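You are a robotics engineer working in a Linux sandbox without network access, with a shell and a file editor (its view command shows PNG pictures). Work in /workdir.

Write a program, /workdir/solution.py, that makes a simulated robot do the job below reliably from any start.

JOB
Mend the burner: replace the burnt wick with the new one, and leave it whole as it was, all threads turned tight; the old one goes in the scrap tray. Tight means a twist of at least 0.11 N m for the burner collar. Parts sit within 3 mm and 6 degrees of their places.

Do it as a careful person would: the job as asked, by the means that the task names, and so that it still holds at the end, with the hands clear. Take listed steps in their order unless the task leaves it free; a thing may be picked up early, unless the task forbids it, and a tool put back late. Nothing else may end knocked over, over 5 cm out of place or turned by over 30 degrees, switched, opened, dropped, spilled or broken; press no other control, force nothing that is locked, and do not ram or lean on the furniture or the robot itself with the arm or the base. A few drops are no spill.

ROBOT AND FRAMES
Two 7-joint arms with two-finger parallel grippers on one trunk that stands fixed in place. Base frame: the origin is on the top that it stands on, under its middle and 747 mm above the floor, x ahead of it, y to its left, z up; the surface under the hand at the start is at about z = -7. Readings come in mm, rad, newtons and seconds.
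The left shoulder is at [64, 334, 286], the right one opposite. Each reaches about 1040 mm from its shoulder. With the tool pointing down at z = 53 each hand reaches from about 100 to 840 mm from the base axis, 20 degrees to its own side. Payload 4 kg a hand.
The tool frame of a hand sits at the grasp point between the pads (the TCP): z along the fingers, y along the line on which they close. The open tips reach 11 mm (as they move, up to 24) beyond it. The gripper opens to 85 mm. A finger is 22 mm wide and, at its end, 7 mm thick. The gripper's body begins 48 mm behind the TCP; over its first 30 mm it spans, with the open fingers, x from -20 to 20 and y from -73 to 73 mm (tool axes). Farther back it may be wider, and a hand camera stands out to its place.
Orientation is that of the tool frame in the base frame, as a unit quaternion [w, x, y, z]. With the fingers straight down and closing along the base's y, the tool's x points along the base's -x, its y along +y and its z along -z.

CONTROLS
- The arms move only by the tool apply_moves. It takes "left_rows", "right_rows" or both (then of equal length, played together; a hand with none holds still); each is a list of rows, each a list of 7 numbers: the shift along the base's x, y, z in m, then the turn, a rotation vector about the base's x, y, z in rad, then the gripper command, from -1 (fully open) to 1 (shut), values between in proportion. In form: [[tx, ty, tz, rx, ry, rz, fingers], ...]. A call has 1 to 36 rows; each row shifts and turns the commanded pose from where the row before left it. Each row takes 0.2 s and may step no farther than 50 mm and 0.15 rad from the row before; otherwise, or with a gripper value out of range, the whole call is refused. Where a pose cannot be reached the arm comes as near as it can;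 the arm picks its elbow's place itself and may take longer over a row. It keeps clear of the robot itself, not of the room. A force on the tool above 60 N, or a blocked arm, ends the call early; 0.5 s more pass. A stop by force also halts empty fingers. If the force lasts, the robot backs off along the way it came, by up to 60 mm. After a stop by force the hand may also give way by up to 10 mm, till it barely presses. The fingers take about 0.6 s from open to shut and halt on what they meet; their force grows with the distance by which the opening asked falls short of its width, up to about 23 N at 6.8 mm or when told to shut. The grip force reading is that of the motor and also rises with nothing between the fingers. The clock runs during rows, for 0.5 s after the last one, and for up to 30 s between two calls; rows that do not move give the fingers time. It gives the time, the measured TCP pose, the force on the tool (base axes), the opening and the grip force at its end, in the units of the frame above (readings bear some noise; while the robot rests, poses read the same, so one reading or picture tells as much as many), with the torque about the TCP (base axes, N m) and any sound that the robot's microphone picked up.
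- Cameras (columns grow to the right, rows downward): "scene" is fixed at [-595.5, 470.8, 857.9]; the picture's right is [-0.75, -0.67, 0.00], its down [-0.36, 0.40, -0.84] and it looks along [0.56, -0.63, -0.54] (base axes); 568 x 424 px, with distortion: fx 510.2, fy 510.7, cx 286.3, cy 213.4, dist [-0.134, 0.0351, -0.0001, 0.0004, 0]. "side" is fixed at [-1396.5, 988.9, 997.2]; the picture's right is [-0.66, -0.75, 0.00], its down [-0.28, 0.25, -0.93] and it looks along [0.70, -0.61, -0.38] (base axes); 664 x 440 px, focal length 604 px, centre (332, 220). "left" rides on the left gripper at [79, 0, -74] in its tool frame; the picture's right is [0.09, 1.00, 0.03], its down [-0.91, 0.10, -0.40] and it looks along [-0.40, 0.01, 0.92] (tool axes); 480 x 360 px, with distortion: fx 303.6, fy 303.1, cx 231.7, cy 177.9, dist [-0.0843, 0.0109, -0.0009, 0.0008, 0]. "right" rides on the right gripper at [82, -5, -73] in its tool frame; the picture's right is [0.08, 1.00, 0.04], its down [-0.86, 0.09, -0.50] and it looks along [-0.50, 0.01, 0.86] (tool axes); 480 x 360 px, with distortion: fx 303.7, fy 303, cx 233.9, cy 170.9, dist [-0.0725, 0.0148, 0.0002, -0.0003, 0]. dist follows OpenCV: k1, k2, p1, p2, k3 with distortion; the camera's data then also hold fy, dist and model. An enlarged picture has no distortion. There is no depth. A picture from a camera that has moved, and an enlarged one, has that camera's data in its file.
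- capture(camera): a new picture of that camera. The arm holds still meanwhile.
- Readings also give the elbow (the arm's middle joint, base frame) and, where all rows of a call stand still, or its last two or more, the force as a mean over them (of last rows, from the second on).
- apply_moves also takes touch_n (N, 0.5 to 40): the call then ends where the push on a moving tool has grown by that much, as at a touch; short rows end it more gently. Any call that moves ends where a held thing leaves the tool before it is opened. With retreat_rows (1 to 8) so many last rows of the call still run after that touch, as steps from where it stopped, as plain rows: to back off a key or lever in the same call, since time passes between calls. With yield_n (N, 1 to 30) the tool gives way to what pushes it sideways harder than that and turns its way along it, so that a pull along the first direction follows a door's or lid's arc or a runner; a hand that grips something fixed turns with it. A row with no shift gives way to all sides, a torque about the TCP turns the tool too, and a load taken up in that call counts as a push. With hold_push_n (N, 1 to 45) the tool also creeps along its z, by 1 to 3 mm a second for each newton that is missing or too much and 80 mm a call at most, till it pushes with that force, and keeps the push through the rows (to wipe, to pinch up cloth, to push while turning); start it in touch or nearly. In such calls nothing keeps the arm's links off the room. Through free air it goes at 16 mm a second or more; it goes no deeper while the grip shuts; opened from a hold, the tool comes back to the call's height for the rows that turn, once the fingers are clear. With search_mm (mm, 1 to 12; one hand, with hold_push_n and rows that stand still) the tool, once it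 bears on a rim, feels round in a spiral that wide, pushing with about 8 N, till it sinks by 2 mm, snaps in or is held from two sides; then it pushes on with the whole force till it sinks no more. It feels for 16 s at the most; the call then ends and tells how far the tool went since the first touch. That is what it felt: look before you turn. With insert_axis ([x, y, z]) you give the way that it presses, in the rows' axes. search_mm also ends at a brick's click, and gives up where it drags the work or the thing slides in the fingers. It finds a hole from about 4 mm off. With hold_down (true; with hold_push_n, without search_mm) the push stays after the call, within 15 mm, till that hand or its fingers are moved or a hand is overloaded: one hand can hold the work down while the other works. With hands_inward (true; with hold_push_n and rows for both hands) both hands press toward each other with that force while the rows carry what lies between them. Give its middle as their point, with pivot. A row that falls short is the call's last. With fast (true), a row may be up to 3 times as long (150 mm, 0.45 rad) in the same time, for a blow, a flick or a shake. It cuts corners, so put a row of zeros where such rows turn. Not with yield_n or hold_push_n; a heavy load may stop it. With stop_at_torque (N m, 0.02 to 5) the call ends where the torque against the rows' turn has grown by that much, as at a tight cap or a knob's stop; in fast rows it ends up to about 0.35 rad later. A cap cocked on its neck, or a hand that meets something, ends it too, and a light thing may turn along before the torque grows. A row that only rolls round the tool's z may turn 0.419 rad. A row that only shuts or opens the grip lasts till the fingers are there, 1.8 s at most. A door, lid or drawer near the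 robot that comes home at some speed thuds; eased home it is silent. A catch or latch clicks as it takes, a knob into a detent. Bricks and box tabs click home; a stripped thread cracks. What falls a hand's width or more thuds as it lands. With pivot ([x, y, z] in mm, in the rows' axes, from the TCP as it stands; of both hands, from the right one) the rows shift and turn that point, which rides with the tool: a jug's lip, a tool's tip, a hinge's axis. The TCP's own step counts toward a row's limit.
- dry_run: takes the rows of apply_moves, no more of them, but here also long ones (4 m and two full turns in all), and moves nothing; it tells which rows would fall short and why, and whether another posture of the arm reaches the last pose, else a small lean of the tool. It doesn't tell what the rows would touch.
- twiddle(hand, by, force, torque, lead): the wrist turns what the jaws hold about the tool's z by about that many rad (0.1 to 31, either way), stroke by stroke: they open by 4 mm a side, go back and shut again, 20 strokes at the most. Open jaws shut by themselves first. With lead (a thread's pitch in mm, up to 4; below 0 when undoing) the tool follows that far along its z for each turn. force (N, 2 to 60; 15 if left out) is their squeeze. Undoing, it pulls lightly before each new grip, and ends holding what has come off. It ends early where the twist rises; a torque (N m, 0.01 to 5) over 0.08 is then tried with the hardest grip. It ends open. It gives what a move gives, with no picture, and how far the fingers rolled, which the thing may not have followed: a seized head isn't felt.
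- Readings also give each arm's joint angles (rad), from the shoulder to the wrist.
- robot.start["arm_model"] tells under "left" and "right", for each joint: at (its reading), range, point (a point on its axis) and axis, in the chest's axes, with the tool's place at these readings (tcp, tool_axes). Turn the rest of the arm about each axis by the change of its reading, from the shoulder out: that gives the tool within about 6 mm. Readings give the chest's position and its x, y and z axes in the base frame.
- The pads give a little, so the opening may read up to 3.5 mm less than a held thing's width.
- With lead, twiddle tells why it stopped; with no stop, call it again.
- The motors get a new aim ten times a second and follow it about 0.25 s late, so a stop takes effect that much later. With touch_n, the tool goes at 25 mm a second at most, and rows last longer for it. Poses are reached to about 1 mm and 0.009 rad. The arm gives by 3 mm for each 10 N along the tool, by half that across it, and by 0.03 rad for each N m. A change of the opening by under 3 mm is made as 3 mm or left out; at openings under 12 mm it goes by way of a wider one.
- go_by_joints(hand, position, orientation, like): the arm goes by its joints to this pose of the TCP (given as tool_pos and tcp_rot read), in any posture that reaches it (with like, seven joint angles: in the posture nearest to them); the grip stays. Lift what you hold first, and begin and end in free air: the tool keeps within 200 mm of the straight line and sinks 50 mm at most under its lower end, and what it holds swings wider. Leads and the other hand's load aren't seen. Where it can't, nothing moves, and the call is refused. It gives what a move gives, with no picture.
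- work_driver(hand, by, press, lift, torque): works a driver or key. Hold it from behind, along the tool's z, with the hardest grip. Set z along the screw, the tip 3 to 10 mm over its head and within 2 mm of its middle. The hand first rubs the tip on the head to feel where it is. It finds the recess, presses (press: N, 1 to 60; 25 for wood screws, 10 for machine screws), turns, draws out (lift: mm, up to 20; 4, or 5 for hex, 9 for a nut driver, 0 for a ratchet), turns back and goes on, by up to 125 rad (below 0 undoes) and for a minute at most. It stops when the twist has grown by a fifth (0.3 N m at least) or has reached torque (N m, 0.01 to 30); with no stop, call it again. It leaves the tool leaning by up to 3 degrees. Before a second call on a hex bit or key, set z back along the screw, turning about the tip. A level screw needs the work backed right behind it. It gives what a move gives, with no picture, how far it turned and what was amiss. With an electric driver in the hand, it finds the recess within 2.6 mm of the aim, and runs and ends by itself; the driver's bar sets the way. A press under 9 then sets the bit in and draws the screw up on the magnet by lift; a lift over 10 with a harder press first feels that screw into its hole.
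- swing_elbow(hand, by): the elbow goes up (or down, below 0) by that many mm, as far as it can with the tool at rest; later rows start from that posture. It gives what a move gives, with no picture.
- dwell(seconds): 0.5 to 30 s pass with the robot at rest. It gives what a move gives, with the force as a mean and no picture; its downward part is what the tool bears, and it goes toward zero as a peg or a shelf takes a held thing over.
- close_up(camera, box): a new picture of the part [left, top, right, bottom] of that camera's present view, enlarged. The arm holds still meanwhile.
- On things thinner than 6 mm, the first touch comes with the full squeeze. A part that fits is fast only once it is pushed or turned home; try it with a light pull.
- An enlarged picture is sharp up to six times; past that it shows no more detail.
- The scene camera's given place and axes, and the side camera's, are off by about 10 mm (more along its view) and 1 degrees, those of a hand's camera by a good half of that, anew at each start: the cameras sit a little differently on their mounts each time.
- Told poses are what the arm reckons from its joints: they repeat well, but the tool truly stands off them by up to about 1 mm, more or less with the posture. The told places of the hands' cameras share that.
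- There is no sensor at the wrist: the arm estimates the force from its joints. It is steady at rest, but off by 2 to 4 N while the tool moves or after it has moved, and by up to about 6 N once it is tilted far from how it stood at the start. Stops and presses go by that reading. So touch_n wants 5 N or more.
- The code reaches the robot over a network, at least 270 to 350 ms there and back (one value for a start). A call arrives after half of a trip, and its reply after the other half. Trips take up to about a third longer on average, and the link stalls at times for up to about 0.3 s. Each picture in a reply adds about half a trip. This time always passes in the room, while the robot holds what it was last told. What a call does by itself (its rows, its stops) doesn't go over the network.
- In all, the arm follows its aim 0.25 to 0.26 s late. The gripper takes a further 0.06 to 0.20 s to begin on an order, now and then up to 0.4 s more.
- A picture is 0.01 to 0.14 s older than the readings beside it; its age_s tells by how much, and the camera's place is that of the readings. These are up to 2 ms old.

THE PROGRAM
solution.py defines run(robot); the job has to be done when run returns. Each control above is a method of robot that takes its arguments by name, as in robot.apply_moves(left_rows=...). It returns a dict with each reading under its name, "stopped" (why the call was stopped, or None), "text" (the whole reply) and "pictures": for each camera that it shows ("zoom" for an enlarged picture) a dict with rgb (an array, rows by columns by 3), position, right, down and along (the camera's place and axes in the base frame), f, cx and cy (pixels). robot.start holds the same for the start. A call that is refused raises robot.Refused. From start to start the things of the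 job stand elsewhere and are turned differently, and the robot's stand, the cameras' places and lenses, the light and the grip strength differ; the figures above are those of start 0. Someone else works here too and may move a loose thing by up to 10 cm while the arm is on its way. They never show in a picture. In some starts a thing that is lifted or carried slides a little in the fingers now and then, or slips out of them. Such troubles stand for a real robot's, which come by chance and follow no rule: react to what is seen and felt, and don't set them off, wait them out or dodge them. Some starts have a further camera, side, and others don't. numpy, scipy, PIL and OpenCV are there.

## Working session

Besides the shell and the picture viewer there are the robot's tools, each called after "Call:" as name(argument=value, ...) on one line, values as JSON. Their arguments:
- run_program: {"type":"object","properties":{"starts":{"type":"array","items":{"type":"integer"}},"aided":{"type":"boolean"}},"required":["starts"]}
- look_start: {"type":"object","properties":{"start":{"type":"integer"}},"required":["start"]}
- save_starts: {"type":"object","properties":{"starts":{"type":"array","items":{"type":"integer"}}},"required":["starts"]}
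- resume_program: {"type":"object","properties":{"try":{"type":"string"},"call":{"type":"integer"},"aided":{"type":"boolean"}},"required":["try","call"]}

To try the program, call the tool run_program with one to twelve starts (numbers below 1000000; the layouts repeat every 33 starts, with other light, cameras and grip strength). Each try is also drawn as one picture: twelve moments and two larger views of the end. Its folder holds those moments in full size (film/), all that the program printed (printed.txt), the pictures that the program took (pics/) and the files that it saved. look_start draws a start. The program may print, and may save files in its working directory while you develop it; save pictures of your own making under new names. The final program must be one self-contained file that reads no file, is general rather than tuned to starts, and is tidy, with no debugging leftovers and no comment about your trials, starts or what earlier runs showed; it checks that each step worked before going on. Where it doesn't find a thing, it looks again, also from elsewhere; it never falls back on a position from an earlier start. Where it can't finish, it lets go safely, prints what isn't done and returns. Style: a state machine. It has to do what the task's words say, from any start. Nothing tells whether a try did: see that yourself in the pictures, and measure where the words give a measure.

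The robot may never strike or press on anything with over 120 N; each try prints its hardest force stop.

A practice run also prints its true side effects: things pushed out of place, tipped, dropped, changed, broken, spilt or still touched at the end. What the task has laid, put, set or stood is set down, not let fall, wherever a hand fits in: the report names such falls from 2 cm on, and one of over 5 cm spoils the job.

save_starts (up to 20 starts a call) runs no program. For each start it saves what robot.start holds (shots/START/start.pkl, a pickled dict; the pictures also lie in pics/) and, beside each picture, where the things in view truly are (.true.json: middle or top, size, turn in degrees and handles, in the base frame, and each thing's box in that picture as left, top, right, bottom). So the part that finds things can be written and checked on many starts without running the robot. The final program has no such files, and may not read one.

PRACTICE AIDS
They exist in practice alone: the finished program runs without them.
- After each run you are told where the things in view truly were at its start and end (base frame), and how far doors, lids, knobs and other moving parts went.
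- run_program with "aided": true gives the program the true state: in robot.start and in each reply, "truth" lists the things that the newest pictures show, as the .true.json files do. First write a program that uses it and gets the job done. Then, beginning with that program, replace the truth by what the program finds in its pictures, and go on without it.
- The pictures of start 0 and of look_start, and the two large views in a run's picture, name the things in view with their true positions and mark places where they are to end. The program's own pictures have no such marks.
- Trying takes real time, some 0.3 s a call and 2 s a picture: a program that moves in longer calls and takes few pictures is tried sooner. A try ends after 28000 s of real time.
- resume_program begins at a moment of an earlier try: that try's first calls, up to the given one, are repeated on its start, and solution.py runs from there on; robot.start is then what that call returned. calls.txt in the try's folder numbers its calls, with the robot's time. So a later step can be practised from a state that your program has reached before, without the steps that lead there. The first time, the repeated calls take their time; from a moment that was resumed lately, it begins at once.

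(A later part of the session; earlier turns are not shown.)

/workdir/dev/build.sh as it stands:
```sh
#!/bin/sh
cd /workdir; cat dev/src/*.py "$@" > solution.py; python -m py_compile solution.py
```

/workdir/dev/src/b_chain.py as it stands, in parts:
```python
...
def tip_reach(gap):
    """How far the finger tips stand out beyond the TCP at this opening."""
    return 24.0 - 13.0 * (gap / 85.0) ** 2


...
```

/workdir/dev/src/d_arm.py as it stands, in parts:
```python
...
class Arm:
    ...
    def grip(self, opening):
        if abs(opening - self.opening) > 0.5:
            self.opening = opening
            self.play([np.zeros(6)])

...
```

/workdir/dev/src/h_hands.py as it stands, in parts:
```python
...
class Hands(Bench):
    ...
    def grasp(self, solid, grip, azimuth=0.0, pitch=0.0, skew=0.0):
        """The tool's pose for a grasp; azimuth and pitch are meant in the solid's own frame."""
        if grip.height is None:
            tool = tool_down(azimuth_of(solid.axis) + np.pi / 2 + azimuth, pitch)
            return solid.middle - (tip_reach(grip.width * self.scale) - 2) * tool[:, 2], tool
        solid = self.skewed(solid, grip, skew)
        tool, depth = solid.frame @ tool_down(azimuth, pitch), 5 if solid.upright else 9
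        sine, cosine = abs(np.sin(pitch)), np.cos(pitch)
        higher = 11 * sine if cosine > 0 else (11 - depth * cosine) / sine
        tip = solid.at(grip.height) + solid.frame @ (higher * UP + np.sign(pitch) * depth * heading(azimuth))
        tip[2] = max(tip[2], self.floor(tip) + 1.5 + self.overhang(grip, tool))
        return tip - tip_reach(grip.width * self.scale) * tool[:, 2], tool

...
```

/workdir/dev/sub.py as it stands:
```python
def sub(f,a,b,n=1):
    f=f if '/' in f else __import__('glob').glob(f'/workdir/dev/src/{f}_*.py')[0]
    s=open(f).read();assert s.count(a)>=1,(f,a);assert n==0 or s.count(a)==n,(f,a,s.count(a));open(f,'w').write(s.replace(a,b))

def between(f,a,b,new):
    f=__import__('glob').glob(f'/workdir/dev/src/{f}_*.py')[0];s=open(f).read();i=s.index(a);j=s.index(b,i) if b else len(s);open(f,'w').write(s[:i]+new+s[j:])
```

```bash
cd /workdir && cat dev/src/a_head* dev/src/d_arm* ; cat dev/off.py
```

```text
"""Mend the spirit burner: change its burnt wick for the new one.

Lengths are in mm and angles in rad, in the base frame unless said otherwise.
"""
import collections
import contextlib
import itertools

import cv2
import numpy as np
from scipy import ndimage
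from scipy.spatial import ConvexHull, cKDTree
from scipy.spatial.transform import Rotation

UP = np.array([0.0, 0.0, 1.0])
LEVEL = np.eye(3)[:2]
AZIMUTHS = np.arange(24) * np.pi / 12


class Setback(Exception):
    """A step did not work; the state machine looks again and has another try."""


class Stuck(Setback):
    """A part does not come off."""


class OutOfReach(Setback):
    """The arm has no posture in which it could do the step."""


# ---------------------------------------------------------------- geometry

def unit(v):
    return v / np.maximum(np.linalg.norm(v, axis=-1, keepdims=True), 1e-9)


def norm(v):
    return np.linalg.norm(v, axis=-1)


def apart(a, b):
    """The distance between points as seen from above."""
    return norm((a - b)[..., :2])


def ramp(value, zero, one):
    return np.clip((value - zero) / (one - zero), 0, 1)


def wrap(angle):
    return (angle + np.pi) % (2 * np.pi) - np.pi


def rot(vector):
    return Rotation.from_rotvec(vector).as_matrix()


def rotvec(matrix):
    return Rotation.from_matrix(matrix).as_rotvec()


def rot_z(a):
    c, s = np.cos(a), np.sin(a)
    return np.array([[c, -s, 0.0], [s, c, 0.0], [0.0, 0.0, 1.0]])


def rot_y(a):
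    c, s = np.cos(a), np.sin(a)
    return np.array([[c, 0.0, s], [0.0, 1.0, 0.0], [-s, 0.0, c]])


def heading(azimuth):
    return np.array([np.cos(azimuth), np.sin(azimuth), 0.0])


def azimuth_of(v):
    return np.arctan2(v[1], v[0])


def tool_down(azimuth, pitch=0.0):
    """Fingers down with the camera towards azimuth; pitch swings the fingers that way."""
    return rot_z(azimuth) @ rot_y(-pitch) @ np.diag([1.0, -1.0, -1.0])


# ---------------------------------------------------------------- moving an arm

class Arm:
    """One arm with its gripper and camera. It plans on the other arm standing parked."""

    PARKED = np.array([1.0, -0.33, 0.0, 0.6, 0.0, 0.4, 0.0])

    def __init__(self, robot, name, room):
        self.robot, self.name, self.room = robot, name, room
        self.chain = Chain(robot.start, name)
        self.random = np.random.default_rng(1)
        self.whim = 0.0
        self.load = np.zeros((0, 4))
        self.opening = 85.0
        self.mount, self.calibrated = np.zeros(6), False
        self.read(robot.start)
        self.aim, self.aim_tool = self.pos, self.tool
        self.first_view = View(robot.start["pictures"][name], self)
        self.eye = (self.first_view.pos - self.pos) @ self.tool
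        self.gaze = unit(self.first_view.axes @ [0, -0.15, 1]) @ self.tool
        self.plumb = np.arctan2(-self.gaze[0], self.gaze[2])
        self.own = (name, name + " parked")
        room.solids[name + " column"] = self.chain.column
        room.solids[name + " parked"] = np.hstack(self.chain.spheres(self.PARKED[None], self.shape()))[0]
        room.indoors.widen(np.vstack([room.solids[name] + [0, 0, 0, 15], [*self.chain.foot, 220]]))

    def read(self, reply):
        self.reply = reply
        self.pos = np.array(reply[self.name + "_tool_pos"], float)
        self.tool = Rotation.from_quat(np.roll(reply[self.name + "_tcp_rot"], -1)).as_matrix()
        self.q = np.array(reply[self.name + "_joint angles"], float)
        self.gap = reply[self.name + "_finger_gap"]
        self.room.solids[self.name] = np.hstack(self.chain.spheres(self.q[None], self.shape()))[0]

    def shape(self):
        return np.vstack([HAND, finger_beads(self.gap), self.load])

    def clearance(self, q, shape, ignore=()):
        upper, fore, hand = self.chain.spheres(q, shape)
        room = self.room.clearance(np.hstack([upper[:, 4:], fore, hand]), (*self.own, *ignore))
        return np.hstack([room, room_between(upper, hand)])

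    # ---- straight moves

    def play(self, steps, **options):
        """Play rows of (shift, turn). True if a touch ended them."""
        grip = float(np.clip(1 - 2 * self.opening / 85, -1, 1))
        for first in range(0, len(steps), 36):
            part = np.array(steps[first:first + 36], float)
            rows = [[*(step[:3] / 1000).tolist(), *step[3:].tolist(), grip] for step in part]
            self.read(self.robot.apply_moves(**{self.name + "_rows": rows}, **options))
            stopped = self.reply["stopped"] or ("out of reach" if "out of reach" in self.reply["text"] else "")
            if stopped and "touch_n" in options and "as was asked" in stopped:
                way = unit(part[:, :3].sum(0))
                self.aim = self.aim + way * ((self.pos - self.aim) @ way)
                return True
            if stopped:
                self.halted(stopped)
            self.aim = self.aim + part[:, :3].sum(0)
            self.aim_tool = rot(part[:, 3:].sum(0)) @ self.aim_tool
        return False

    def halted(self, why):
        self.aim, self.aim_tool = self.pos, self.tool
        raise (OutOfReach if why == "out of reach" else Setback)(why)

    def move(self, pos, tool=None, step=25.0, **options):
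        shift = pos - self.aim
        turn = np.zeros(3) if tool is None else rotvec(tool @ self.aim_tool.T)
        count = int(np.ceil(max(norm(shift) / step, norm(turn) / 0.14, 1)))
        return self.play([np.r_[shift, turn] / count] * count, **options)

    def shift(self, by, **options):
        return self.move(self.aim + by, **options)

    def touch_down(self, pos, beyond):
        """Sink till something bears the tool, which should be at pos. A touch higher up counts if it is felt twice."""
        last = np.inf
        while self.move(pos - beyond * UP, step=1, touch_n=5):
            if not pos[2] + 2.5 < self.pos[2] < last - 1.5:
                return True
            last = self.pos[2]
            self.shift(2 * UP)
        return False

    def roll(self, angle, wait=0, step=0.2, **options):
        """Turn about the vertical, after so many rows at rest."""
        count = int(np.ceil(abs(angle) / step))
        self.play([np.zeros(6)] * wait + [np.r_[0, 0, 0, UP * angle / max(count, 1)]] * count, **options)

    def grip(self, opening):
        if abs(opening - self.opening) > 0.5:
            self.opening = opening
            self.play([np.zeros(6)])

    # ---- choosing a posture, and getting there

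    def choose(self, routes, costs, shape, ignore=(), inertia=0.12):
        """Of routes (lists of poses joined by straight moves), the best one that the arm can follow.

        Gives its index, the posture to begin it in and its whole cost, or None. Inertia favours near postures.
        """
        if not routes:
            return None
        ignore = ("left", "right", *self.own, *ignore)
        pos, tool = (np.array([[pose[k] for pose in route] for route in routes]) for k in (0, 1))
        poses = [(pos[:, 0], tool[:, 0])]
        for k in range(1, pos.shape[1]):
            shift, turn = pos[:, k] - pos[:, k - 1], rotvec(tool[:, k] @ tool[:, k - 1].transpose(0, 2, 1))
            count = int(np.ceil(max(norm(shift).max() / 35, norm(turn).max() / 0.3, 1)))
            poses += [(pos[:, k - 1] + shift * part, rot(turn * part) @ tool[:, k - 1])
                      for part in np.linspace(0, 1, count + 1)[1:]]
        room = np.min([self.room.clearance(carried(shape, *pose), ignore) for pose in poses], axis=0)
        costs = np.array(costs, float) + self.whim * self.random.random(len(routes))
        order = [i for i in np.argsort(costs + self.crowding(room)) if room[i].min() > 0]
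        for first in range(0, len(order), 36):
            index = np.repeat(order[first:first + 36], 30)
            q = self.random.uniform(self.chain.low, self.chain.high, (len(index), 7)) * [1, .5, .7, 1, .7, 1, 1]
            q[::30] = self.q
            q, miss = self.chain.solve(q, pos[index, 0], tool[index, 0], 24, keep_off=0.12)
            begin, margin, space = q, np.full(len(q), 0.5), np.full((len(q), 1), Room.AMPLE)
            good = miss < 1e-3
            for pose in poses:
                index, begin, q, margin, space = (a[good] for a in (index, begin, q, margin, space))
                if not len(q):
                    break
                last, (q, miss) = q, self.chain.solve(q, pose[0][index], pose[1][index], 2)
                margin = np.minimum(margin, self.chain.margin(q))
                space = np.minimum(space, self.clearance(q, shape, ignore))
                good = (miss < 0.03) & (margin > 0.08) & (space.min(1) > 0) & (np.abs(q - last).max(1) < 0.5)
            else:
                if good.any():
                    elbow, detour = self.chain.forward(q)[0][:, 3, 2], inertia + 0.7 * bool(len(self.load))
                    total = (costs[index] + self.crowding(space) + 8 * (0.5 - margin) ** 2
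                             + (np.maximum(600 - elbow, 0) / 200) ** 2 + detour * norm(begin - self.q))
                    best = np.argmin(np.where(good, total, np.inf))
                    return index[best], begin[best], total[best]
        return None

    @staticmethod
    def crowding(room):
        return ((1 - np.clip(room / 25, 0, 1)) ** 2).sum(-1)

    def joint_path(self, goal):
        """Postures that lead to the goal with room to spare, by two random trees."""
        shape = self.shape()
        ends = np.array([self.q, goal])
        at_ends = self.clearance(ends, shape) - 2

        def free(a, b):
            q = np.linspace(a, b, int(np.abs(b - a).max() / 0.05) + 2)
            need = np.minimum((at_ends + 20 * norm(q[:, None] - ends)[..., None]).min(1), 25)
            return (self.clearance(q, shape) >= need).all()

        if free(*ends):
            return list(ends)
        trees = [[[ends[0]]], [[ends[1]]]]
        for turn in range(1500):
            mine, other = trees[turn % 2], trees[1 - turn % 2]
            wish = ends[0] + self.random.random() * (goal - ends[0]) + self.random.normal(0, 0.3 + turn / 500, 7)
            wish = np.clip(wish, self.chain.low + 0.12, self.chain.high - 0.12)
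            branch = min(mine, key=lambda b: norm(b[-1] - wish))
            new = branch[-1] + (wish - branch[-1]) * min(1, self.random.uniform(0.2, 1.5) / norm(wish - branch[-1]))
            if not free(branch[-1], new):
                continue
            mine.append(branch + [new])
            meet = min(other, key=lambda b: norm(b[-1] - new))
            if free(new, meet[-1]):
                rest = (mine[-1] + meet[::-1])[::1 - 2 * (turn % 2)]
                path = [rest[0]]
                while len(rest) > 1:
                    far = next((k for k in range(len(rest) - 1, 1, -1) if free(rest[0], rest[k])), 1)
                    rest = rest[far:]
                    path.append(rest[0])
                return self.tautened(path, free) if len(self.load) else path
        raise OutOfReach("there is no free way for the %s arm" % self.name)

    def tautened(self, path, free):
        """The path with its corners drawn in, so that what the hand carries does not swing high or wide."""
        for _, k in itertools.product(range(40), range(1, len(path) - 1)):
            wish = self.random.dirichlet([1, 4, 1]) @ path[k - 1:k + 2]
            if free(path[k - 1], wish) and free(wish, path[k + 1]):
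                path[k] = wish
        return path

    def travel(self, goal, pose=None):
        """Go by the joints to a posture, in hops that are short enough to keep to the checked path."""
        if pose is not None and np.abs(goal - self.q).max() < 0.06:
            self.move(*pose)
            return
        path = self.joint_path(goal)
        hops = [q for a, b in zip(path, path[1:])
                for q in np.linspace(a, b, int(np.abs(b - a)[:6].max() / 0.8) + 2)[1:]]
        while hops:
            _, _, (tcp,), (tool,) = self.chain.forward(hops[0][None])
            if pose is not None and len(hops) == 1:
                tcp, tool = pose
            quaternion = np.roll(Rotation.from_matrix(tool).as_quat(), 1)
            try:
                self.read(self.robot.go_by_joints(hand=self.name, position=tcp.tolist(),
                                                  orientation=quaternion.tolist(), like=hops[0].tolist()))
            except self.robot.Refused as refusal:
                if np.abs(hops[0] - self.q).max() < 0.15:
                    raise Setback(str(refusal))
                hops.insert(0, (self.q + hops[0]) / 2)
                continue
            if self.reply["stopped"]:
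                self.halted(self.reply["stopped"])
            self.aim, self.aim_tool = tcp, tool
            hops.pop(0)

    def begin(self, routes, costs, shape=None, ignore=()):
        """Go to the start of the best of the routes and give its index."""
        for inertia in (0.12, 3, 15):
            choice = self.choose(routes, costs, self.shape() if shape is None else shape, ignore, inertia)
            if choice is None:
                break
            with contextlib.suppress(OutOfReach):
                self.travel(choice[1], routes[choice[0]][0])
                return choice[0]
        raise OutOfReach("the %s arm has no room or reach for this step" % self.name)

    def park(self):
        """Stand upright, out of the other arm's way."""
        if norm(self.chain.forward(self.PARKED[None])[2] - self.pos) > 30:
            self.travel(self.PARKED)

    # ---- looking

    def viewing(self, point, distance, azimuth, pitch):
        """The pose in which the camera has the point in the clear part of its picture."""
        tool = tool_down(azimuth, pitch)
        return point - tool @ (self.eye + distance * self.gaze), tool

    def look(self):
        reply = self.robot.capture(camera=self.name)
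        return View(reply["pictures"][self.name], self)

    def look_closely(self, solid, margin):
        """An enlarged picture of the solid's place."""
        camera, spheres = self.first_view, solid.spheres()
        camera.correct(self.mount)
        sides = camera.axes.T[:2] @ camera.tool @ self.tool.T
        points = np.vstack([spheres[:, :3] + (1.2 * spheres[:, 3:] + margin) * side for side in (*sides, *-sides)])
        pixels = camera.project((points - self.pos) @ self.tool @ camera.tool.T + camera.tcp)
        low, high = np.clip([pixels.min(0), pixels.max(0)], 0, camera.size)
        half = camera.size * np.clip(((high - low) / camera.size).max(), 1 / 6, 1) / 2
        if half[0] > 0.42 * camera.size[0]:
            return self.look()
        middle = np.clip((low + high) / 2, half, camera.size - half)
        box = np.round(np.r_[middle - half, middle + half]).astype(int).tolist()
        return View(self.robot.close_up(camera=self.name, box=box)["pictures"]["zoom"], self)
"""offline helpers: exec the sections, load recordings"""
import glob,pickle,sys,time,os,json
for _f in sorted(glob.glob('/workdir/dev/src/*.py')): exec(compile(open(_f).read(),_f,'exec'))
np.set_printoptions(precision=2,suppress=True,linewidth=220)
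class FakeArm:
    def __init__(s,r,h):
        s.name=h;s.pos=np.array(r[h+'_tool_pos'],float);s.tool=Rotation.from_quat(np.roll(r[h+'_tcp_rot'],-1)).as_matrix();s.gap=r[h+'_finger_gap'];s.mount=np.zeros(6)
def calls(d):
    C=pickle.load(open(d+'/record.pkl','rb'))
    files=sorted((f for f in glob.glob(d+'/pics/*.png') if not os.path.basename(f).startswith('000_')),key=lambda f:int(os.path.basename(f).split('_')[0]))
    i=0
    for n,(name,k,r) in enumerate(C):
        if isinstance(r,dict) and r.get('pictures'):
            for c,p in r['pictures'].items():
                if n==0: p['file']=f'{d}/pics/000_{c}.png'
                else: p['file']=files[i];i+=1;assert p['file'].endswith(c+'.png'),(p['file'],c)
    return C
def views(d):
    out=[];state={};T={}
    for n,(name,k,r) in enumerate(calls(d)):
        if not isinstance(r,dict): continue
        state.update(r)
        for t in r.get('truth') or []: T[t['name']]=t
        if n and r.get('pictures') and k['camera'] in('left','right'):
            p=dict(list(r['pictures'].values())[0]);p['rgb']=cv2.imread(p['file'])[...,::-1]
            v=View(p,FakeArm(state,k['camera']));v.hand=k['camera'];v.zoomed=name=='close_up';v.n=n;v.truth=dict(T);v.state=dict(state);v.file=p['file'];out.append(v)
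    return out
def tile(ims,cols,out='/workdir/pics/m1.png'):
    h=max(i.shape[0] for i in ims);w=max(i.shape[1] for i in ims);rows=(len(ims)+cols-1)//cols
    M=np.zeros((h*rows,w*cols,3),np.uint8)
    for k,i in enumerate(ims): M[k//cols*h:k//cols*h+i.shape[0],k%cols*w:k%cols*w+i.shape[1]]=i
    cv2.imwrite(out,M[...,::-1])
def label(im,t,y=12,c=(255,255,0)):
    cv2.putText(im,str(t),(3,y),0,.42,(0,0,0),3);cv2.putText(im,str(t),(3,y),0,.42,c,1);return im
def topmap(P,k=0.5):
    im=np.zeros((int(1100*k),int(1700*k),3),np.uint8);P=P[np.argsort(P[:,2])]
    u=((700-P[:,1])*k).astype(int);v=((850-P[:,0])*k).astype(int);ok=(u>=0)&(u<im.shape[1])&(v>=0)&(v<im.shape[0])
    col=cv2.applyColorMap((np.sqrt(np.clip(P[:,2]+10,0,330)/330)*255).astype('uint8')[:,None],cv2.COLORMAP_TURBO)[:,0,::-1]
    im[v[ok],u[ok]]=col[ok];return cv2.dilate(im,np.ones((2,2)))
def draw(v,solids,k=1,crop=None,gamma=.7,others=(),t=None,size=None):
    im=(255*(v.rgb/255)**gamma).astype('uint8');o=np.zeros(2)
    if crop:
        c=v.project(solids[0].middle);h=crop*v.f/norm(solids[0].middle-v.pos);k=size/2/h;o=c-h
        im=cv2.warpAffine(im,np.array([[k,0,-k*o[0]],[0,k,-k*o[1]]]),(size,size),flags=cv2.INTER_CUBIC)
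    elif k!=1: im=cv2.warpAffine(im,np.array([[k,0,0],[0,k,0.]]),tuple((v.size*k).astype(int)),flags=cv2.INTER_CUBIC)
    for s,col in zip(solids,[(0,255,0),(0,255,255),(255,0,255),(255,255,0)]*9):
        P=s.place(s.outline(v,5*norm(s.middle-v.pos)/v.f/k)[0])
        for p in (v.project(P[v.sees(P,others)])-o)*k:
            x,y=np.round(p).astype(int)
            if 0<=x<im.shape[1] and 0<=y<im.shape[0]: im[y,x]=col
    return label(im,t) if t else im
def true_jar(v,parts=('jar','collar','guard','cap')):
    T=v.truth;z0=T['burner jar']['foot_top_z'][0]
    S=np.mean([T['burner jar']['size'][2]/70,T['burner jar']['size'][1]/60,T['new wick']['size'][2]/85.7])
    return Solid(parts,np.r_[T['burner jar']['centre'][:2],z0],S)
def trace(*a): pass
def fits(d):
    """the traced fits of a run, each with its view (as corrected then) and solid"""
    V={v.n:v for v in views(d)};F=pickle.load(open(d+'/fits.pkl','rb'))
    for f in F:
        v=f['view']=V[f['call']];v.pos,v.axes=f['pos'],f['axes'];f['solid']=Solid(*f['solid']);f['guess']=f['guess'] and Solid(*f['guess']);f['run']=d
    return {f['pic']:f for f in F}
def job_at(d,n,upto=None):
    """the Job as saved at the STATE of call n (arm readings as of call upto), without a robot"""
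    import types
    C=pickle.load(open(d+'/record.pkl','rb'));S=pickle.load(open(f'{d}/s{n:03d}.pkl','rb'));last={}
    for c in C[:(upto or n)+1]:
        if isinstance(c[2],dict): last.update(c[2])
    start=C[0][2]
    for p in start['pictures'].values(): p['rgb']=np.zeros((360,480,3),'uint8')
    job=Job(types.SimpleNamespace(start=start,Refused=KeyError));r=job.room;A={a.name:a for a in job.arms}
    job.arms=[A[a[0]] for a in S['arms']]
    for m,a in zip(job.arms,S['arms']):
        _,m.mount,m.calibrated,m.aim,m.aim_tool,m.opening,m.load=a;m.read(last)
    vars(job).update(S['plain']);vars(job).update({k:A[v] for k,v in S['armrefs'].items()})
    vars(job.top).update(S['top']);vars(r.indoors).update(S['indoors']);r.table=S['table'];r.set_points(S['points']);r.unseen=S['unseen'].astype(float)
    for t in S['things'].values(): job.note(Solid(*t))
    job.held=S['held'] and Solid(*S['held']);job.tray=S['tray'] and Tray(*S['tray']);return job
def why(job,shape,pos,tool,ignore=()):
    """which obstacle is nearest to the hand in this pose"""
    r=job.room;s=carried(shape,pos[None],tool[None])[0]
    o={'table/unseen':s[:,2]-r.table-r.unseen_height(s)-s[:,3],'wall':r.indoors.depth(s)-s[:,3],'points':r.tree.query(s[:,:3])[0]-s[:,3],'mast':room_between(s,MAST)}
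    o.update({k:room_between(s,v) for k,v in r.solids.items() if k not in('left','right',*job.arm.own,*ignore)})
    k=min(o,key=lambda k:o[k].min());i=o[k].argmin()
    return '%s %.0f'%(k,o[k].min())+(' %s'%r.points[r.tree.query(s[i,:3])[1]].round() if k=='points' else '')+' bead%s'%shape[i].round().astype(int).tolist()
def states(d,name=''): return [int(l.split()[0][1:]) for l in open(d+'/log.txt') if 'STATE '+name in l]
def plan_map(job,k=0.5,box=(-250,650,-800,450)):
    r=job.room;H,W=int((box[1]-box[0])*k),int((box[3]-box[2])*k)
    G=np.stack(np.meshgrid(box[1]-np.arange(H)/k,box[3]-np.arange(W)/k,[0.],indexing='ij'),-1)[:,:,0]
    im=np.zeros((H,W,3),np.uint8);u=r.unseen_height(G);im[u>10]=(45,45,45);im[u>100]=(90,0,90);im[r.indoors.depth(G)<0]=(110,60,0)
    px=lambda p:(int((box[3]-p[1])*k),int((box[1]-p[0])*k))
    for p in job.bare: cv2.circle(im,px(p),1,(0,70,0),-1)
    P=r.points[np.argsort(r.points[:,2])];col=cv2.applyColorMap((np.sqrt(np.clip(P[:,2]+10,0,330)/330)*255).astype('uint8')[:,None],cv2.COLORMAP_TURBO)[:,0,::-1]
    for p,c in zip(P,col): cv2.circle(im,px(p),1,c.tolist(),-1)
    for s in np.vstack([MAST]+[v for n,v in r.solids.items()]):
        if s[2]<200: cv2.circle(im,px(s),int(s[3]*k),(200,200,200),1)
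    cv2.polylines(im,[np.array([px(c) for c in job.top.corners])],True,(0,160,160));return im
def angle_between(a,b): return np.arctan2(norm(np.cross(a,b)),a@b)
```

```bash
cd /workdir/dev && cat > /tmp/e1.py <<'EOF'
from sub import *
sub('h','''            return solid.middle - (tip_reach(grip.width * self.scale) - 2) * tool[:, 2], tool
''','''            past_axis = min(17 - solid.middle[2] + solid.lowest, 2)
            return solid.middle - (tip_reach(grip.width * self.scale) - past_axis) * tool[:, 2], tool
''')
EOF
PYTHONPATH=. python /tmp/e1.py && cd .. && dev/build.sh dev/rec.py dev/trace.py dev/drop2.py && mkdir -p bak/src052 && cp dev/src/* bak/src052/ && cat dev/sum.py
```

```text
"""sum.py RUN [starts]: setbacks, nudges and weakest ratings per start"""
import sys,glob,re
for d in sorted(glob.glob(f'/workdir/runs/{int(sys.argv[1]):03d}_start*')):
    if sys.argv[2:] and d.split('start')[1] not in sys.argv[2:]: continue
    L=[l.split() for l in open(d+'/log.txt')];low={}
    for l in L:
        if len(l)>3 and l[1] in('held','on'):
            u=float(next(x for x in l[2:] if re.fullmatch(r'\d\.\d\d',x)));low[l[1]]=min(low.get(l[1],(9,)),(u,l[-1]))
    fits=[l[2] for l in L if l[1:2]==['fit']]
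    print(d.split('/')[-1][4:],'fits',''.join(f[0] if f!='collar' else 'o' for f in fits),'presses',sum(l[1:2]==['top'] for l in L),*[f'{k} {v[0]} {v[1]}' for k,v in low.items()],'cpu',L[-1][-1][:4])
    last=None
    for l in L:
        if l[1:2]==['SETBACK'] or 'Error' in ' '.join(l):
            t=' '.join(l[2:])[:85];print('   ',l[0],t if t!=last else '"');last=t
```

Call:
run_program(starts=[15,11,0,6,1,12,16,17,21,23,24,26], aided=true)

```text
start 15: the program ran to its end; ended at 1650 s after 737 calls; force stops 0; side effects: none; picture: runs/052_start15/film.png
truly, at the start (base frame, mm): burner jar middle [91.0, -219.0, 25.0], turned -124.0 degrees; new wick middle [157.0, -275.0, 1.0], turned 60.0 degrees; wind guard middle [91.0, -219.0, 63.0], turned -124.0 degrees; snuffer cap middle [91.0, -219.0, 84.0], turned -124.0 degrees; burner collar middle [91.0, -219.0, 56.0], turned -124.0 degrees; scrap tray top [229.0, -83.0, -4.0], turned -112.0 degrees; leaflet middle [432.0, -215.0, 129.0], turned -88.0 degrees; rubber pad middle [409.0, 90.0, 7.0], turned -93.0 degrees; thumb nut middle [422.0, 176.0, 16.0], turned -104.0 degrees; mould carton middle [644.0, 125.0, 29.0], turned -109.0 degrees; thumb nut middle [434.0, 223.0, 16.0], turned -104.0 degrees; scrap tray middle [229.0, -83.0, 5.0], turned -112.0 degrees
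truly, at the end (base frame, mm): burner jar middle [92.0, -220.0, 25.0], turned -125.0 degrees; new wick middle [92.0, -221.0, 44.0], turned 167.0 degrees; wind guard middle [92.0, -220.0, 63.0], turned -133.0 degrees; snuffer cap middle [92.0, -221.0, 84.0], turned -115.0 degrees; burner collar middle [92.0, -220.0, 56.0], turned -180.0 degrees; burnt wick middle [223.0, -98.0, 5.0], turned 137.0 degrees; scrap tray top [229.0, -83.0, -4.0], turned -112.0 degrees
The burner is mended and the burnt wick lies in the scrap tray.

start 11: the program ran to its end; ended at 2052 s after 885 calls; force stops 0; side effects: none; picture: runs/052_start11/film.png
truly, at the start (base frame, mm): burner jar middle [214.0, -378.0, 29.0], turned 5.0 degrees; new wick middle [345.0, -276.0, 5.0], turned -125.0 degrees; wind guard middle [214.0, -378.0, 65.0], turned 5.0 degrees; snuffer cap middle [214.0, -378.0, 85.0], turned 5.0 degrees; burner collar middle [214.0, -378.0, 58.0], turned 5.0 degrees; scrap tray top [262.0, -136.0, 1.0], turned -67.0 degrees; wick stand middle [251.0, -572.0, 16.0], turned -129.0 degrees; leaflet middle [513.0, -178.0, 125.0], turned -79.0 degrees; rubber pad middle [325.0, 105.0, 12.0], turned -78.0 degrees; mould carton middle [544.0, 201.0, 30.0], turned -83.0 degrees; wooden block middle [325.0, 105.0, 3.0], turned -78.0 degrees; thumb nut middle [357.0, 190.0, 20.0], turned -50.0 degrees; scrap tray middle [262.0, -136.0, 9.0], turned -67.0 degrees; thumb nut middle [328.0, 226.0, 20.0], turned -50.0 degrees
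truly, at the end (base frame, mm): burner jar middle [214.0, -380.0, 29.0], turned 5.0 degrees; new wick middle [215.0, -379.0, 47.0], turned 59.0 degrees; wind guard middle [214.0, -379.0, 65.0], turned 5.0 degrees; snuffer cap middle [214.0, -379.0, 85.0], turned 6.0 degrees; burner collar middle [214.0, -380.0, 58.0], turned -136.0 degrees; burnt wick middle [272.0, -149.0, 9.0], turned -143.0 degrees; scrap tray top [262.0, -136.0, 1.0], turned -67.0 degrees
The burner is mended and the burnt wick lies in the scrap tray.

start 0: the program ran to its end; ended at 2065 s after 915 calls; force stops 0; side effects: none; picture: runs/052_start0/film.png
truly, at the start (base frame, mm): burner jar middle [45.0, -189.0, 28.0], turned -104.0 degrees; new wick middle [-9.0, -544.0, 2.0], turned 118.0 degrees; wind guard middle [45.0, -189.0, 69.0], turned -104.0 degrees; snuffer cap middle [45.0, -189.0, 91.0], turned -104.0 degrees; scrap tray top [193.0, -90.0, -3.0], turned -104.0 degrees; leaflet middle [435.0, -317.0, 131.0], turned -77.0 degrees; mould carton middle [626.0, 137.0, 31.0], turned -100.0 degrees; thumb nut middle [449.0, 185.0, 17.0], turned -41.0 degrees; rubber pad middle [329.0, 167.0, 9.0], turned -44.0 degrees; thumb nut middle [413.0, 216.0, 17.0], turned -41.0 degrees; wooden block middle [329.0, 167.0, -1.0], turned -44.0 degrees
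truly, at the end (base frame, mm): burner jar middle [45.0, -189.0, 28.0], turned -105.0 degrees; new wick middle [45.0, -189.0, 48.0], turned 84.0 degrees; wind guard middle [45.0, -188.0, 69.0], turned 152.0 degrees; snuffer cap middle [44.0, -189.0, 91.0], turned -76.0 degrees; burner collar middle [45.0, -189.0, 61.0], turned -132.0 degrees; burnt wick middle [184.0, -104.0, 6.0], turned 138.0 degrees; scrap tray top [195.0, -86.0, -3.0], turned -106.0 degrees
The burner is mended and the burnt wick lies in the scrap tray.

start 6: the program ran to its end; ended at 1501 s after 694 calls; force stops 0; side effects: none; picture: runs/052_start6/film.png
truly, at the start (base frame, mm): burner jar middle [440.0, -729.0, 31.0], turned -105.0 degrees; new wick middle [361.0, -555.0, 6.0], turned 98.0 degrees; wind guard middle [440.0, -729.0, 70.0], turned -105.0 degrees; snuffer cap middle [440.0, -729.0, 91.0], turned -105.0 degrees; burner collar middle [440.0, -729.0, 63.0], turned -105.0 degrees; burnt wick middle [440.0, -729.0, 50.0], turned -105.0 degrees; scrap tray top [412.0, -372.0, 2.0], turned -56.0 degrees; thumb nut middle [362.0, -36.0, 21.0], turned -69.0 degrees; mould carton middle [586.0, -10.0, 32.0], turned -94.0 degrees; rubber pad middle [398.0, -144.0, 12.0], turned -56.0 degrees; thumb nut middle [346.0, 7.0, 21.0], turned -69.0 degrees; wooden block middle [398.0, -144.0, 3.0], turned -56.0 degrees; guide pin middle [332.0, 43.0, 20.0], turned -69.0 degrees; pin block middle [340.0, 21.0, 5.0], turned -69.0 degrees; guide pin middle [318.0, 79.0, 20.0], turned -69.0 degrees; cover plate middle [207.0, -78.0, 11.0], turned -74.0 degrees
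truly, at the end (base frame, mm): burner jar middle [440.0, -729.0, 31.0], turned -103.0 degrees; new wick middle [440.0, -729.0, 50.0], turned 96.0 degrees; wind guard middle [440.0, -729.0, 70.0], turned -102.0 degrees; snuffer cap middle [440.0, -730.0, 91.0], turned -105.0 degrees; burner collar middle [440.0, -729.0, 63.0], turned -46.0 degrees; burnt wick middle [418.0, -384.0, 10.0], turned -149.0 degrees; scrap tray top [412.0, -372.0, 2.0], turned -56.0 degrees
The burner is mended and the burnt wick lies in the scrap tray.

start 1: the program ran to its end; ended at 1884 s after 863 calls; force stops 0; side effects: none; picture: runs/052_start1/film.png
truly, at the start (base frame, mm): burner jar middle [34.0, -145.0, 27.0], turned -67.0 degrees; new wick middle [209.0, -226.0, 0.0], turned -173.0 degrees; wind guard middle [34.0, -145.0, 68.0], turned -67.0 degrees; snuffer cap middle [34.0, -145.0, 91.0], turned -67.0 degrees; burner collar middle [34.0, -145.0, 61.0], turned -67.0 degrees; scrap tray top [244.0, -29.0, -4.0], turned -95.0 degrees; leaflet middle [463.0, -185.0, 127.0], turned -81.0 degrees; wick stand middle [261.0, -419.0, 13.0], turned -34.0 degrees; rubber pad middle [367.0, 147.0, 7.0], turned -120.0 degrees; mould carton middle [608.0, 162.0, 27.0], turned -113.0 degrees; scrap tray middle [244.0, -29.0, 5.0], turned -95.0 degrees
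truly, at the end (base frame, mm): burner jar middle [34.0, -146.0, 27.0], turned -67.0 degrees; new wick middle [34.0, -146.0, 48.0], turned -80.0 degrees; wind guard middle [35.0, -146.0, 68.0], turned 83.0 degrees; snuffer cap middle [34.0, -146.0, 91.0], turned -66.0 degrees; burner collar middle [34.0, -146.0, 61.0], turned -158.0 degrees; burnt wick middle [234.0, -40.0, 5.0], turned 134.0 degrees; scrap tray top [244.0, -29.0, -4.0], turned -95.0 degrees
The burner is mended and the burnt wick lies in the scrap tray.

start 12: the program ran to its end; ended at 1542 s after 686 calls; force stops 0; side effects: none; picture: runs/052_start12/film.png
truly, at the start (base frame, mm): burner jar middle [141.0, 41.0, 29.0], turned -129.0 degrees; new wick middle [38.0, -216.0, 3.0], turned -173.0 degrees; wind guard middle [141.0, 41.0, 68.0], turned -129.0 degrees; snuffer cap middle [141.0, 41.0, 90.0], turned -129.0 degrees; burnt wick middle [141.0, 41.0, 48.0], turned -129.0 degrees; scrap tray top [170.0, -104.0, -2.0], turned 4.0 degrees; leaflet middle [371.0, 77.0, 122.0], turned -87.0 degrees; wick stand middle [218.0, -253.0, 15.0], turned 105.0 degrees; rubber pad middle [342.0, 392.0, 9.0], turned -87.0 degrees; mould carton middle [575.0, 475.0, 57.0], turned -48.0 degrees; thumb nut middle [336.0, 493.0, 18.0], turned -122.0 degrees; scrap tray middle [170.0, -104.0, 6.0], turned 4.0 degrees
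truly, at the end (base frame, mm): burner jar middle [141.0, 41.0, 29.0], turned -130.0 degrees; new wick middle [141.0, 41.0, 48.0], turned -135.0 degrees; wind guard middle [140.0, 41.0, 68.0], turned -128.0 degrees; snuffer cap middle [140.0, 41.0, 90.0], turned -139.0 degrees; burner collar middle [141.0, 41.0, 61.0], turned -155.0 degrees; burnt wick middle [167.0, -113.0, 7.0], turned 60.0 degrees; scrap tray top [170.0, -104.0, -2.0], turned 4.0 degrees
The burner is mended and the burnt wick lies in the scrap tray.

start 16: the program ran to its end; ended at 1538 s after 799 calls; force stops 0; side effects: none; picture: runs/052_start16/film.png
truly, at the start (base frame, mm): burner jar middle [110.0, -51.0, 23.0], turned 2.0 degrees; new wick middle [119.0, -153.0, -1.0], turned -36.0 degrees; wind guard middle [110.0, -51.0, 60.0], turned 2.0 degrees; snuffer cap middle [110.0, -51.0, 80.0], turned 2.0 degrees; burner collar middle [110.0, -51.0, 53.0], turned 2.0 degrees; scrap tray top [213.0, 150.0, -5.0], turned -86.0 degrees; leaflet middle [410.0, -110.0, 128.0], turned -97.0 degrees; mould carton middle [575.0, 344.0, 28.0], turned -138.0 degrees; wick stand middle [192.0, -246.0, 10.0], turned -90.0 degrees; rubber pad middle [340.0, 301.0, 7.0], turned -96.0 degrees
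truly, at the end (base frame, mm): burner jar middle [110.0, -52.0, 23.0], turned 0.0 degrees; new wick middle [110.0, -52.0, 41.0], turned -74.0 degrees; wind guard middle [110.0, -52.0, 60.0], turned 4.0 degrees; snuffer cap middle [111.0, -52.0, 80.0], turned -2.0 degrees; burner collar middle [110.0, -52.0, 53.0], turned -45.0 degrees; burnt wick middle [213.0, 163.0, 3.0], turned 167.0 degrees; scrap tray top [213.0, 150.0, -5.0], turned -86.0 degrees
The burner is mended and the burnt wick lies in the scrap tray.

start 17: the program ran to its end; ended at 3959 s after 1740 calls; force stops 0; side effects: lamp wick on the floor; picture: runs/052_start17/film.png
truly, at the start (base frame, mm): burner jar middle [99.0, -36.0, 32.0], turned -73.0 degrees; new wick middle [327.0, -301.0, 5.0], turned 7.0 degrees; wind guard middle [99.0, -36.0, 74.0], turned -73.0 degrees; snuffer cap middle [99.0, -36.0, 97.0], turned -73.0 degrees; burner collar middle [99.0, -36.0, 66.0], turned -73.0 degrees; burnt wick middle [99.0, -36.0, 53.0], turned -73.0 degrees; scrap tray top [238.0, -50.0, 0.0], turned 96.0 degrees; leaflet middle [493.0, -113.0, 134.0], turned -73.0 degrees; wick stand middle [177.0, -248.0, 18.0], turned -131.0 degrees; scrap tray middle [238.0, -50.0, 8.0], turned 96.0 degrees
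truly, at the end (base frame, mm): burner jar middle [99.0, -36.0, 32.0], turned -73.0 degrees; new wick middle [465.0, -1007.0, -735.0], turned 142.0 degrees; wind guard middle [99.0, -36.0, 74.0], turned -73.0 degrees; snuffer cap middle [99.0, -36.0, 97.0], turned -73.0 degrees; burner collar middle [99.0, -36.0, 66.0], turned -73.0 degrees; burnt wick middle [99.0, -36.0, 53.0], turned -73.0 degrees; scrap tray top [238.0, -50.0, 0.0], turned 96.0 degrees
Not done: lay new wick ready, and all that follows (the new wick is nowhere to be seen).

start 21: the program ran to its end; ended at 1491 s after 698 calls; force stops 0; side effects: none; picture: runs/052_start21/film.png
truly, at the start (base frame, mm): burner jar middle [177.0, 200.0, 31.0], turned 56.0 degrees; new wick middle [171.0, 69.0, 8.0], turned -170.0 degrees; wind guard middle [177.0, 200.0, 68.0], turned 56.0 degrees; snuffer cap middle [177.0, 200.0, 88.0], turned 56.0 degrees; scrap tray top [107.0, -126.0, 4.0], turned 115.0 degrees
truly, at the end (base frame, mm): burner jar middle [177.0, 200.0, 31.0], turned 54.0 degrees; new wick middle [177.0, 200.0, 50.0], turned -131.0 degrees; wind guard middle [178.0, 201.0, 68.0], turned 56.0 degrees; snuffer cap middle [177.0, 201.0, 88.0], turned 148.0 degrees; burner collar middle [177.0, 200.0, 61.0], turned -39.0 degrees; scrap tray top [107.0, -127.0, 4.0], turned 115.0 degrees
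The burner is mended and the burnt wick lies in the scrap tray.

start 23: the program ran to its end; ended at 2254 s after 1046 calls; force stops 0; side effects: none; picture: runs/052_start23/film.png
truly, at the start (base frame, mm): burner jar middle [123.0, -51.0, 30.0], turned -79.0 degrees; new wick middle [287.0, -69.0, 5.0], turned 59.0 degrees; wind guard middle [123.0, -51.0, 67.0], turned -79.0 degrees; snuffer cap middle [123.0, -51.0, 88.0], turned -79.0 degrees; scrap tray top [260.0, 103.0, 1.0], turned -84.0 degrees; wick stand middle [311.0, -299.0, 16.0], turned -119.0 degrees; leaflet middle [533.0, -44.0, 125.0], turned -67.0 degrees; scrap tray middle [260.0, 103.0, 9.0], turned -84.0 degrees; rubber pad middle [347.0, 344.0, 13.0], turned -81.0 degrees; wooden block middle [347.0, 344.0, 3.0], turned -81.0 degrees
truly, at the end (base frame, mm): burner jar middle [124.0, -52.0, 30.0], turned -79.0 degrees; new wick middle [124.0, -51.0, 48.0], turned -82.0 degrees; wind guard middle [125.0, -52.0, 67.0], turned -79.0 degrees; snuffer cap middle [125.0, -51.0, 88.0], turned -80.0 degrees; burner collar middle [124.0, -52.0, 60.0], turned 28.0 degrees; burnt wick middle [262.0, 116.0, 9.0], turned 5.0 degrees; scrap tray top [260.0, 103.0, 1.0], turned -84.0 degrees
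The collar is turned down hard, but the jar was not seen to turn with it.
The burner is mended and the burnt wick lies in the scrap tray.

start 24: the program ran to its end; ended at 1505 s after 697 calls; force stops 0; side effects: none; picture: runs/052_start24/film.png
truly, at the start (base frame, mm): burner jar middle [202.0, -43.0, 27.0], turned -60.0 degrees; new wick middle [272.0, -155.0, 3.0], turned 1.0 degrees; wind guard middle [202.0, -43.0, 65.0], turned -60.0 degrees; snuffer cap middle [202.0, -43.0, 85.0], turned -60.0 degrees; burner collar middle [202.0, -43.0, 58.0], turned -60.0 degrees; scrap tray top [241.0, 133.0, -2.0], turned -90.0 degrees; leaflet middle [452.0, 15.0, 131.0], turned -84.0 degrees; scrap tray middle [241.0, 133.0, 6.0], turned -90.0 degrees; rubber pad middle [340.0, 362.0, 10.0], turned -85.0 degrees; mould carton middle [556.0, 402.0, 31.0], turned -98.0 degrees; wick stand middle [206.0, -215.0, 14.0], turned -49.0 degrees; thumb nut middle [390.0, 468.0, 18.0], turned -75.0 degrees
truly, at the end (base frame, mm): burner jar middle [202.0, -43.0, 27.0], turned -60.0 degrees; new wick middle [202.0, -43.0, 46.0], turned -81.0 degrees; wind guard middle [202.0, -42.0, 65.0], turned -58.0 degrees; snuffer cap middle [202.0, -43.0, 85.0], turned -60.0 degrees; burner collar middle [202.0, -43.0, 58.0], turned 142.0 degrees; burnt wick middle [241.0, 147.0, 7.0], turned -176.0 degrees; scrap tray top [241.0, 133.0, -2.0], turned -90.0 degrees
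The burner is mended and the burnt wick lies in the scrap tray.

start 26: the program ran to its end; ended at 1850 s after 783 calls; force stops 0; side effects: none; picture: runs/052_start26/film.png
truly, at the start (base frame, mm): burner jar middle [316.0, -89.0, 24.0], turned -129.0 degrees; new wick middle [251.0, -200.0, -1.0], turned -96.0 degrees; wind guard middle [316.0, -89.0, 63.0], turned -129.0 degrees; snuffer cap middle [316.0, -89.0, 85.0], turned -129.0 degrees; burner collar middle [316.0, -89.0, 56.0], turned -129.0 degrees; scrap tray top [122.0, -109.0, -6.0], turned -169.0 degrees; leaflet middle [458.0, 6.0, 120.0], turned -84.0 degrees; wick stand middle [218.0, -293.0, 10.0], turned -42.0 degrees
truly, at the end (base frame, mm): burner jar middle [317.0, -89.0, 24.0], turned -131.0 degrees; new wick middle [317.0, -89.0, 44.0], turned 98.0 degrees; wind guard middle [317.0, -89.0, 63.0], turned -130.0 degrees; snuffer cap middle [317.0, -89.0, 85.0], turned -108.0 degrees; burner collar middle [317.0, -89.0, 56.0], turned -116.0 degrees; burnt wick middle [107.0, -112.0, 3.0], turned 15.0 degrees; scrap tray top [122.0, -109.0, -6.0], turned -169.0 degrees
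The burner is mended and the burnt wick lies in the scrap tray.
```

```bash
cd /workdir && python dev/sum.py 52 | grep -v "dev drop"; grep -n "DROP" runs/052_start17/log.txt; cat dev/rels.py; python dev/rels.py 52
```

```text
start0 fits nogc presses 1 held 0.43 d43 on 0.79 d78 cpu 303.
start1 fits nogc presses 1 held 0.36 d51 on 0.81 d127 cpu 379.
    #359 scrap_old_wick stopped in row 18 (left hand): the held thing left the tool; the comma
    #422 scrap_old_wick the left arm has no room or reach for this step
    #691 put_guard_on the left arm has no room or reach for this step
start11 fits nogc presses 2 held 0.62 d81 on 0.79 d84 cpu 264.
    #313 take_collar_off stopped in row 11 (left hand): the held thing left the tool; the comm
    #414 take_collar_off the collar does not come off the jar
    #562 put_collar_on stopped in row 15 (left hand): the held thing left the tool; the comman
start12 fits nogc presses 1 held 0.64 d58 on 0.76 d56 cpu 253.
    #444 put_collar_on the fingers did not get the collar
start15 fits nogc presses 1 held 0.71 d33 on 0.79 d72 cpu 257.
start16 fits nogc presses 1 held 0.59 d23 on 0.71 d113 cpu 245.
start17 fits  presses 0 cpu 1913
    #397 lay_new_wick_ready the new wick is nowhere to be seen
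    #660 "
    #945 "
    #1213 "
    #1483 "
    #1738 "
start21 fits nogc presses 1 held 0.63 d16 on 0.68 d54 cpu 252.
start23 fits nogc presses 7 held 0.62 d56 on 0.35 d45 cpu 298.
    #516 put_collar_on the collar is not where it was
    #549 "
    #584 "
start24 fits nogc presses 1 held 0.61 d52 on 0.74 d103 cpu 291.
start26 fits nogc presses 6 held 0.54 d70 on 0.73 d74 cpu 390.
    #319 take_collar_off the collar does not come off the jar
    #475 put_new_wick_in stopped in row 5 (left hand): the held thing left the tool; the comma
start6 fits nogc presses 1 held 0.45 d73 on 0.72 d81 cpu 273.
    #353 take_collar_off the collar does not come off the jar
32:#136  DROP new wick [ 228.5 -265.4   87.8]
"""rels.py RUN..: collar-vs-jar angle at the start, after run-down and after each press"""
import sys,glob,pickle
for r in sys.argv[1:]:
  for d in sorted(glob.glob(f'/workdir/runs/{int(r):03d}_start*')):
    C=pickle.load(open(d+'/record.pkl','rb'));T={}
    for c in C:
        if isinstance(c[2],dict):
            for t in c[2].get('truth') or []: T.setdefault(t['name'],t)
    if 'burner collar' not in T: continue
    r0=T['burner collar']['yaw']-T['burner jar']['yaw'];st='';out=[];y0=None
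    for l in open(d+'/log.txt'):
        w=l.split()
        if w[1:2]==['STATE']: st=w[2]
        if w[1:2]==['stroke'] and st in('run_collar_down','tighten_collar','turn_burner_back'):
            y=float(l.split('] ')[-2].split()[0]);rel=(float(w[-1])-r0+180)%360-180
            out.append('%s%d(%s)'%({'run':'r','tig':'P','tur':'b'}[st[:3]],rel,'' if y0 is None else int((y-y0+180)%360-180)));y0=y
    print(d.split('/')[-1],'S%.2f'%(T['burner jar']['size'][1]/60),*out)
052_start0 S1.00 r122() r-83(-3) r71(-3) r-8(-131) r-8(150) P-26(-27) b-27(12)
052_start1 S1.02 r31() r137(-3) r-73(-44) r-75(106) P-75(-132) P-91(-38) b-91(91)
052_start11 S0.90 r166() r-18(-23) r-97(-127) r59(-2) r-121(-23) P-138(-31) P-138(-133) P-141(-41) b-141(127)
052_start12 S0.97 r31() r141(-2) r-4(-109) r-5(106) P-25(-19) b-25(20)
052_start15 S0.93 r-10() r151(-2) r-45(-11) r-46(150) r-46(150) P-55(-19) b-55(82)
052_start16 S0.90 r-167() r109(-1) r24(-1) r-60(-1) r-143(-1) r131(0) r49(-4) r-24(-13) r-24(-84) r-25(-84) r-24(-82) r-25(-86) P-45(-51) b-45(34)
052_start17 S1.03
052_start21 S0.90 r92() r-112(-1) r49(-3) r-84(-73) r-85(153) P-93(-20) b-93(-65)
052_start23 S0.93 r104() r21(-2) r-64(-2) r-149(0) r127(-2) r44(-2) r-39(-2) r-122(0) r154(-2) r125(-58) r125(-86) r125(-85) P113(-5) P112(-3) P111(-2) P110(-2) P109(-1) P108(-2) P107(-1) b107(-61) b107(-61)
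052_start24 S0.92 r28() r138(-6) r-112(-7) r-138(147) P-159(-19) b-158(-133)
052_start26 S0.97 r48() r159(-3) r32(-130) r32(108) P21(0) P20(-2) P19(-3) P18(-2) P17(-7) P15(-5) b15(13)
052_start6 S0.97 r86() r-165(-1) r75(-136) r74(108) P57(-28) b57(60)
```

```bash
cd /workdir && cat dev/from.sh && awk '{n=substr($1,2)+0} n>=495 && n<=640' runs/052_start23/log.txt | cut -c1-170 | head -70
```

```text
#!/bin/sh
# from.sh RUN START PATTERN N : N traced lines from the first match on
grep '^#' /workdir/runs/$(printf %03d $1)_start$2/log.txt | grep -m1 -A${4:-20} "$3" | sed 's/  */ /g; s/\[ /[/g; s/\. / /g; s/\.]/]/g; s/ tilt 0\/0//' | cut -c1-150
#501  see collar 1 [ 150. -111.    4.] 0.70 err [-0.4 -0.3 -0.4] tilt 180/0 d65
#504  see collar 1 [ 150. -112.    4.] 0.67 err [ 0.3 -0.7 -0.4] tilt 180/0 d66
#504  ends collar True
#512  arms [(np.float64(2.8), 'left'), (np.float64(3.7), 'right')]
#512 STATE put_collar_on left t 1099.3 cpu 187
#516  see collar 1 [ 150. -112.    4.] 0.36 err [-0.4 -0.6 -0.4] tilt 180/0 d67
#516  SETBACK put_collar_on the collar is not where it was
#528  see jar 2 [122. -55.  43.] 0.55 err [ 0.5  0.  -0.5] tilt 0/0 d68
#536  see collar 1 [ 150. -111.    4.] 0.67 err [-0.4 -0.3 -0.4] tilt 180/0 d69
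#538  see collar 1 [ 150. -111.    4.] 0.66 err [-0.  -0.1 -0.4] tilt 180/0 d70
#538  ends collar True
#545  arms [(np.float64(2.8), 'left'), (np.float64(3.9), 'right')]
#545 STATE put_collar_on left t 1169.2 cpu 205
#549  see collar 1 [ 151. -111.    4.] 0.42 err [ 0.6 -0.4 -0.4] tilt 180/0 d71
#549  SETBACK put_collar_on the collar is not where it was
#560  see jar 2 [122. -55.  43.] 0.52 err [ 0.7 -0.2 -0.5] tilt 0/0 d72
#568  see collar 1 [ 150. -111.    4.] 0.66 err [-0.2 -0.1 -0.4] tilt 180/0 d73
#572  see collar 1 [ 150. -112.    4.] 0.65 err [ 0.3 -0.5 -0.4] tilt 180/0 d74
#572  ends collar True
#580  arms [(np.float64(3.4), 'left'), (np.float64(4.6), 'right')]
#580 STATE put_collar_on left t 1240.2 cpu 216
#584  see collar 1 [ 150. -112.    4.] 0.34 err [ 0.  -0.6 -0.4] tilt 180/0 d75
#584  SETBACK put_collar_on the collar is not where it was
#596  see jar 2 [121. -54.  43.] 0.50 err [ 0.3  0.8 -0.5] tilt 0/0 d76
#604  see collar 1 [ 151. -111.    4.] 0.73 err [ 0.6 -0.2 -0.4] tilt 180/0 d77
#606  see collar 1 [ 150. -112.    4.] 0.70 err [ 0.1 -0.6 -0.4] tilt 180/0 d78
#606  ends collar True
#613  arms [(np.float64(3.9), 'left'), (np.float64(4.5), 'right')]
#613 STATE put_collar_on left t 1298.8 cpu 227
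#617  see collar 1 [ 150. -112.    4.] 0.65 err [ 0.2 -1.  -0.4] tilt 180/0 d79
#621  grip collar -0.3
#623  held collar 0.73 [-0.3 -0.2 -0.1] -0.0 err [-0.  -0.1 -0.3] tilt 180/0 d80
#625  held collar 0.73 [ 0.1 -0.2 -0.4] 0.1 err [-0.1 -0.2  0.6] tilt 90/90 d81
#628  down ('collar',) [-0.1  0.   0.8] [-1.6  2.9  0.8]
#632  see collar 1 [ 148. -200.   12.] 0.78 err [-0.3  0.1 -0. ] tilt 90/90 d82
#634  see collar 1 [ 147. -200.   12.] 0.70 err [-0.6 -0.2 -0. ] tilt 90/90 d83
#634  ends collar True
```

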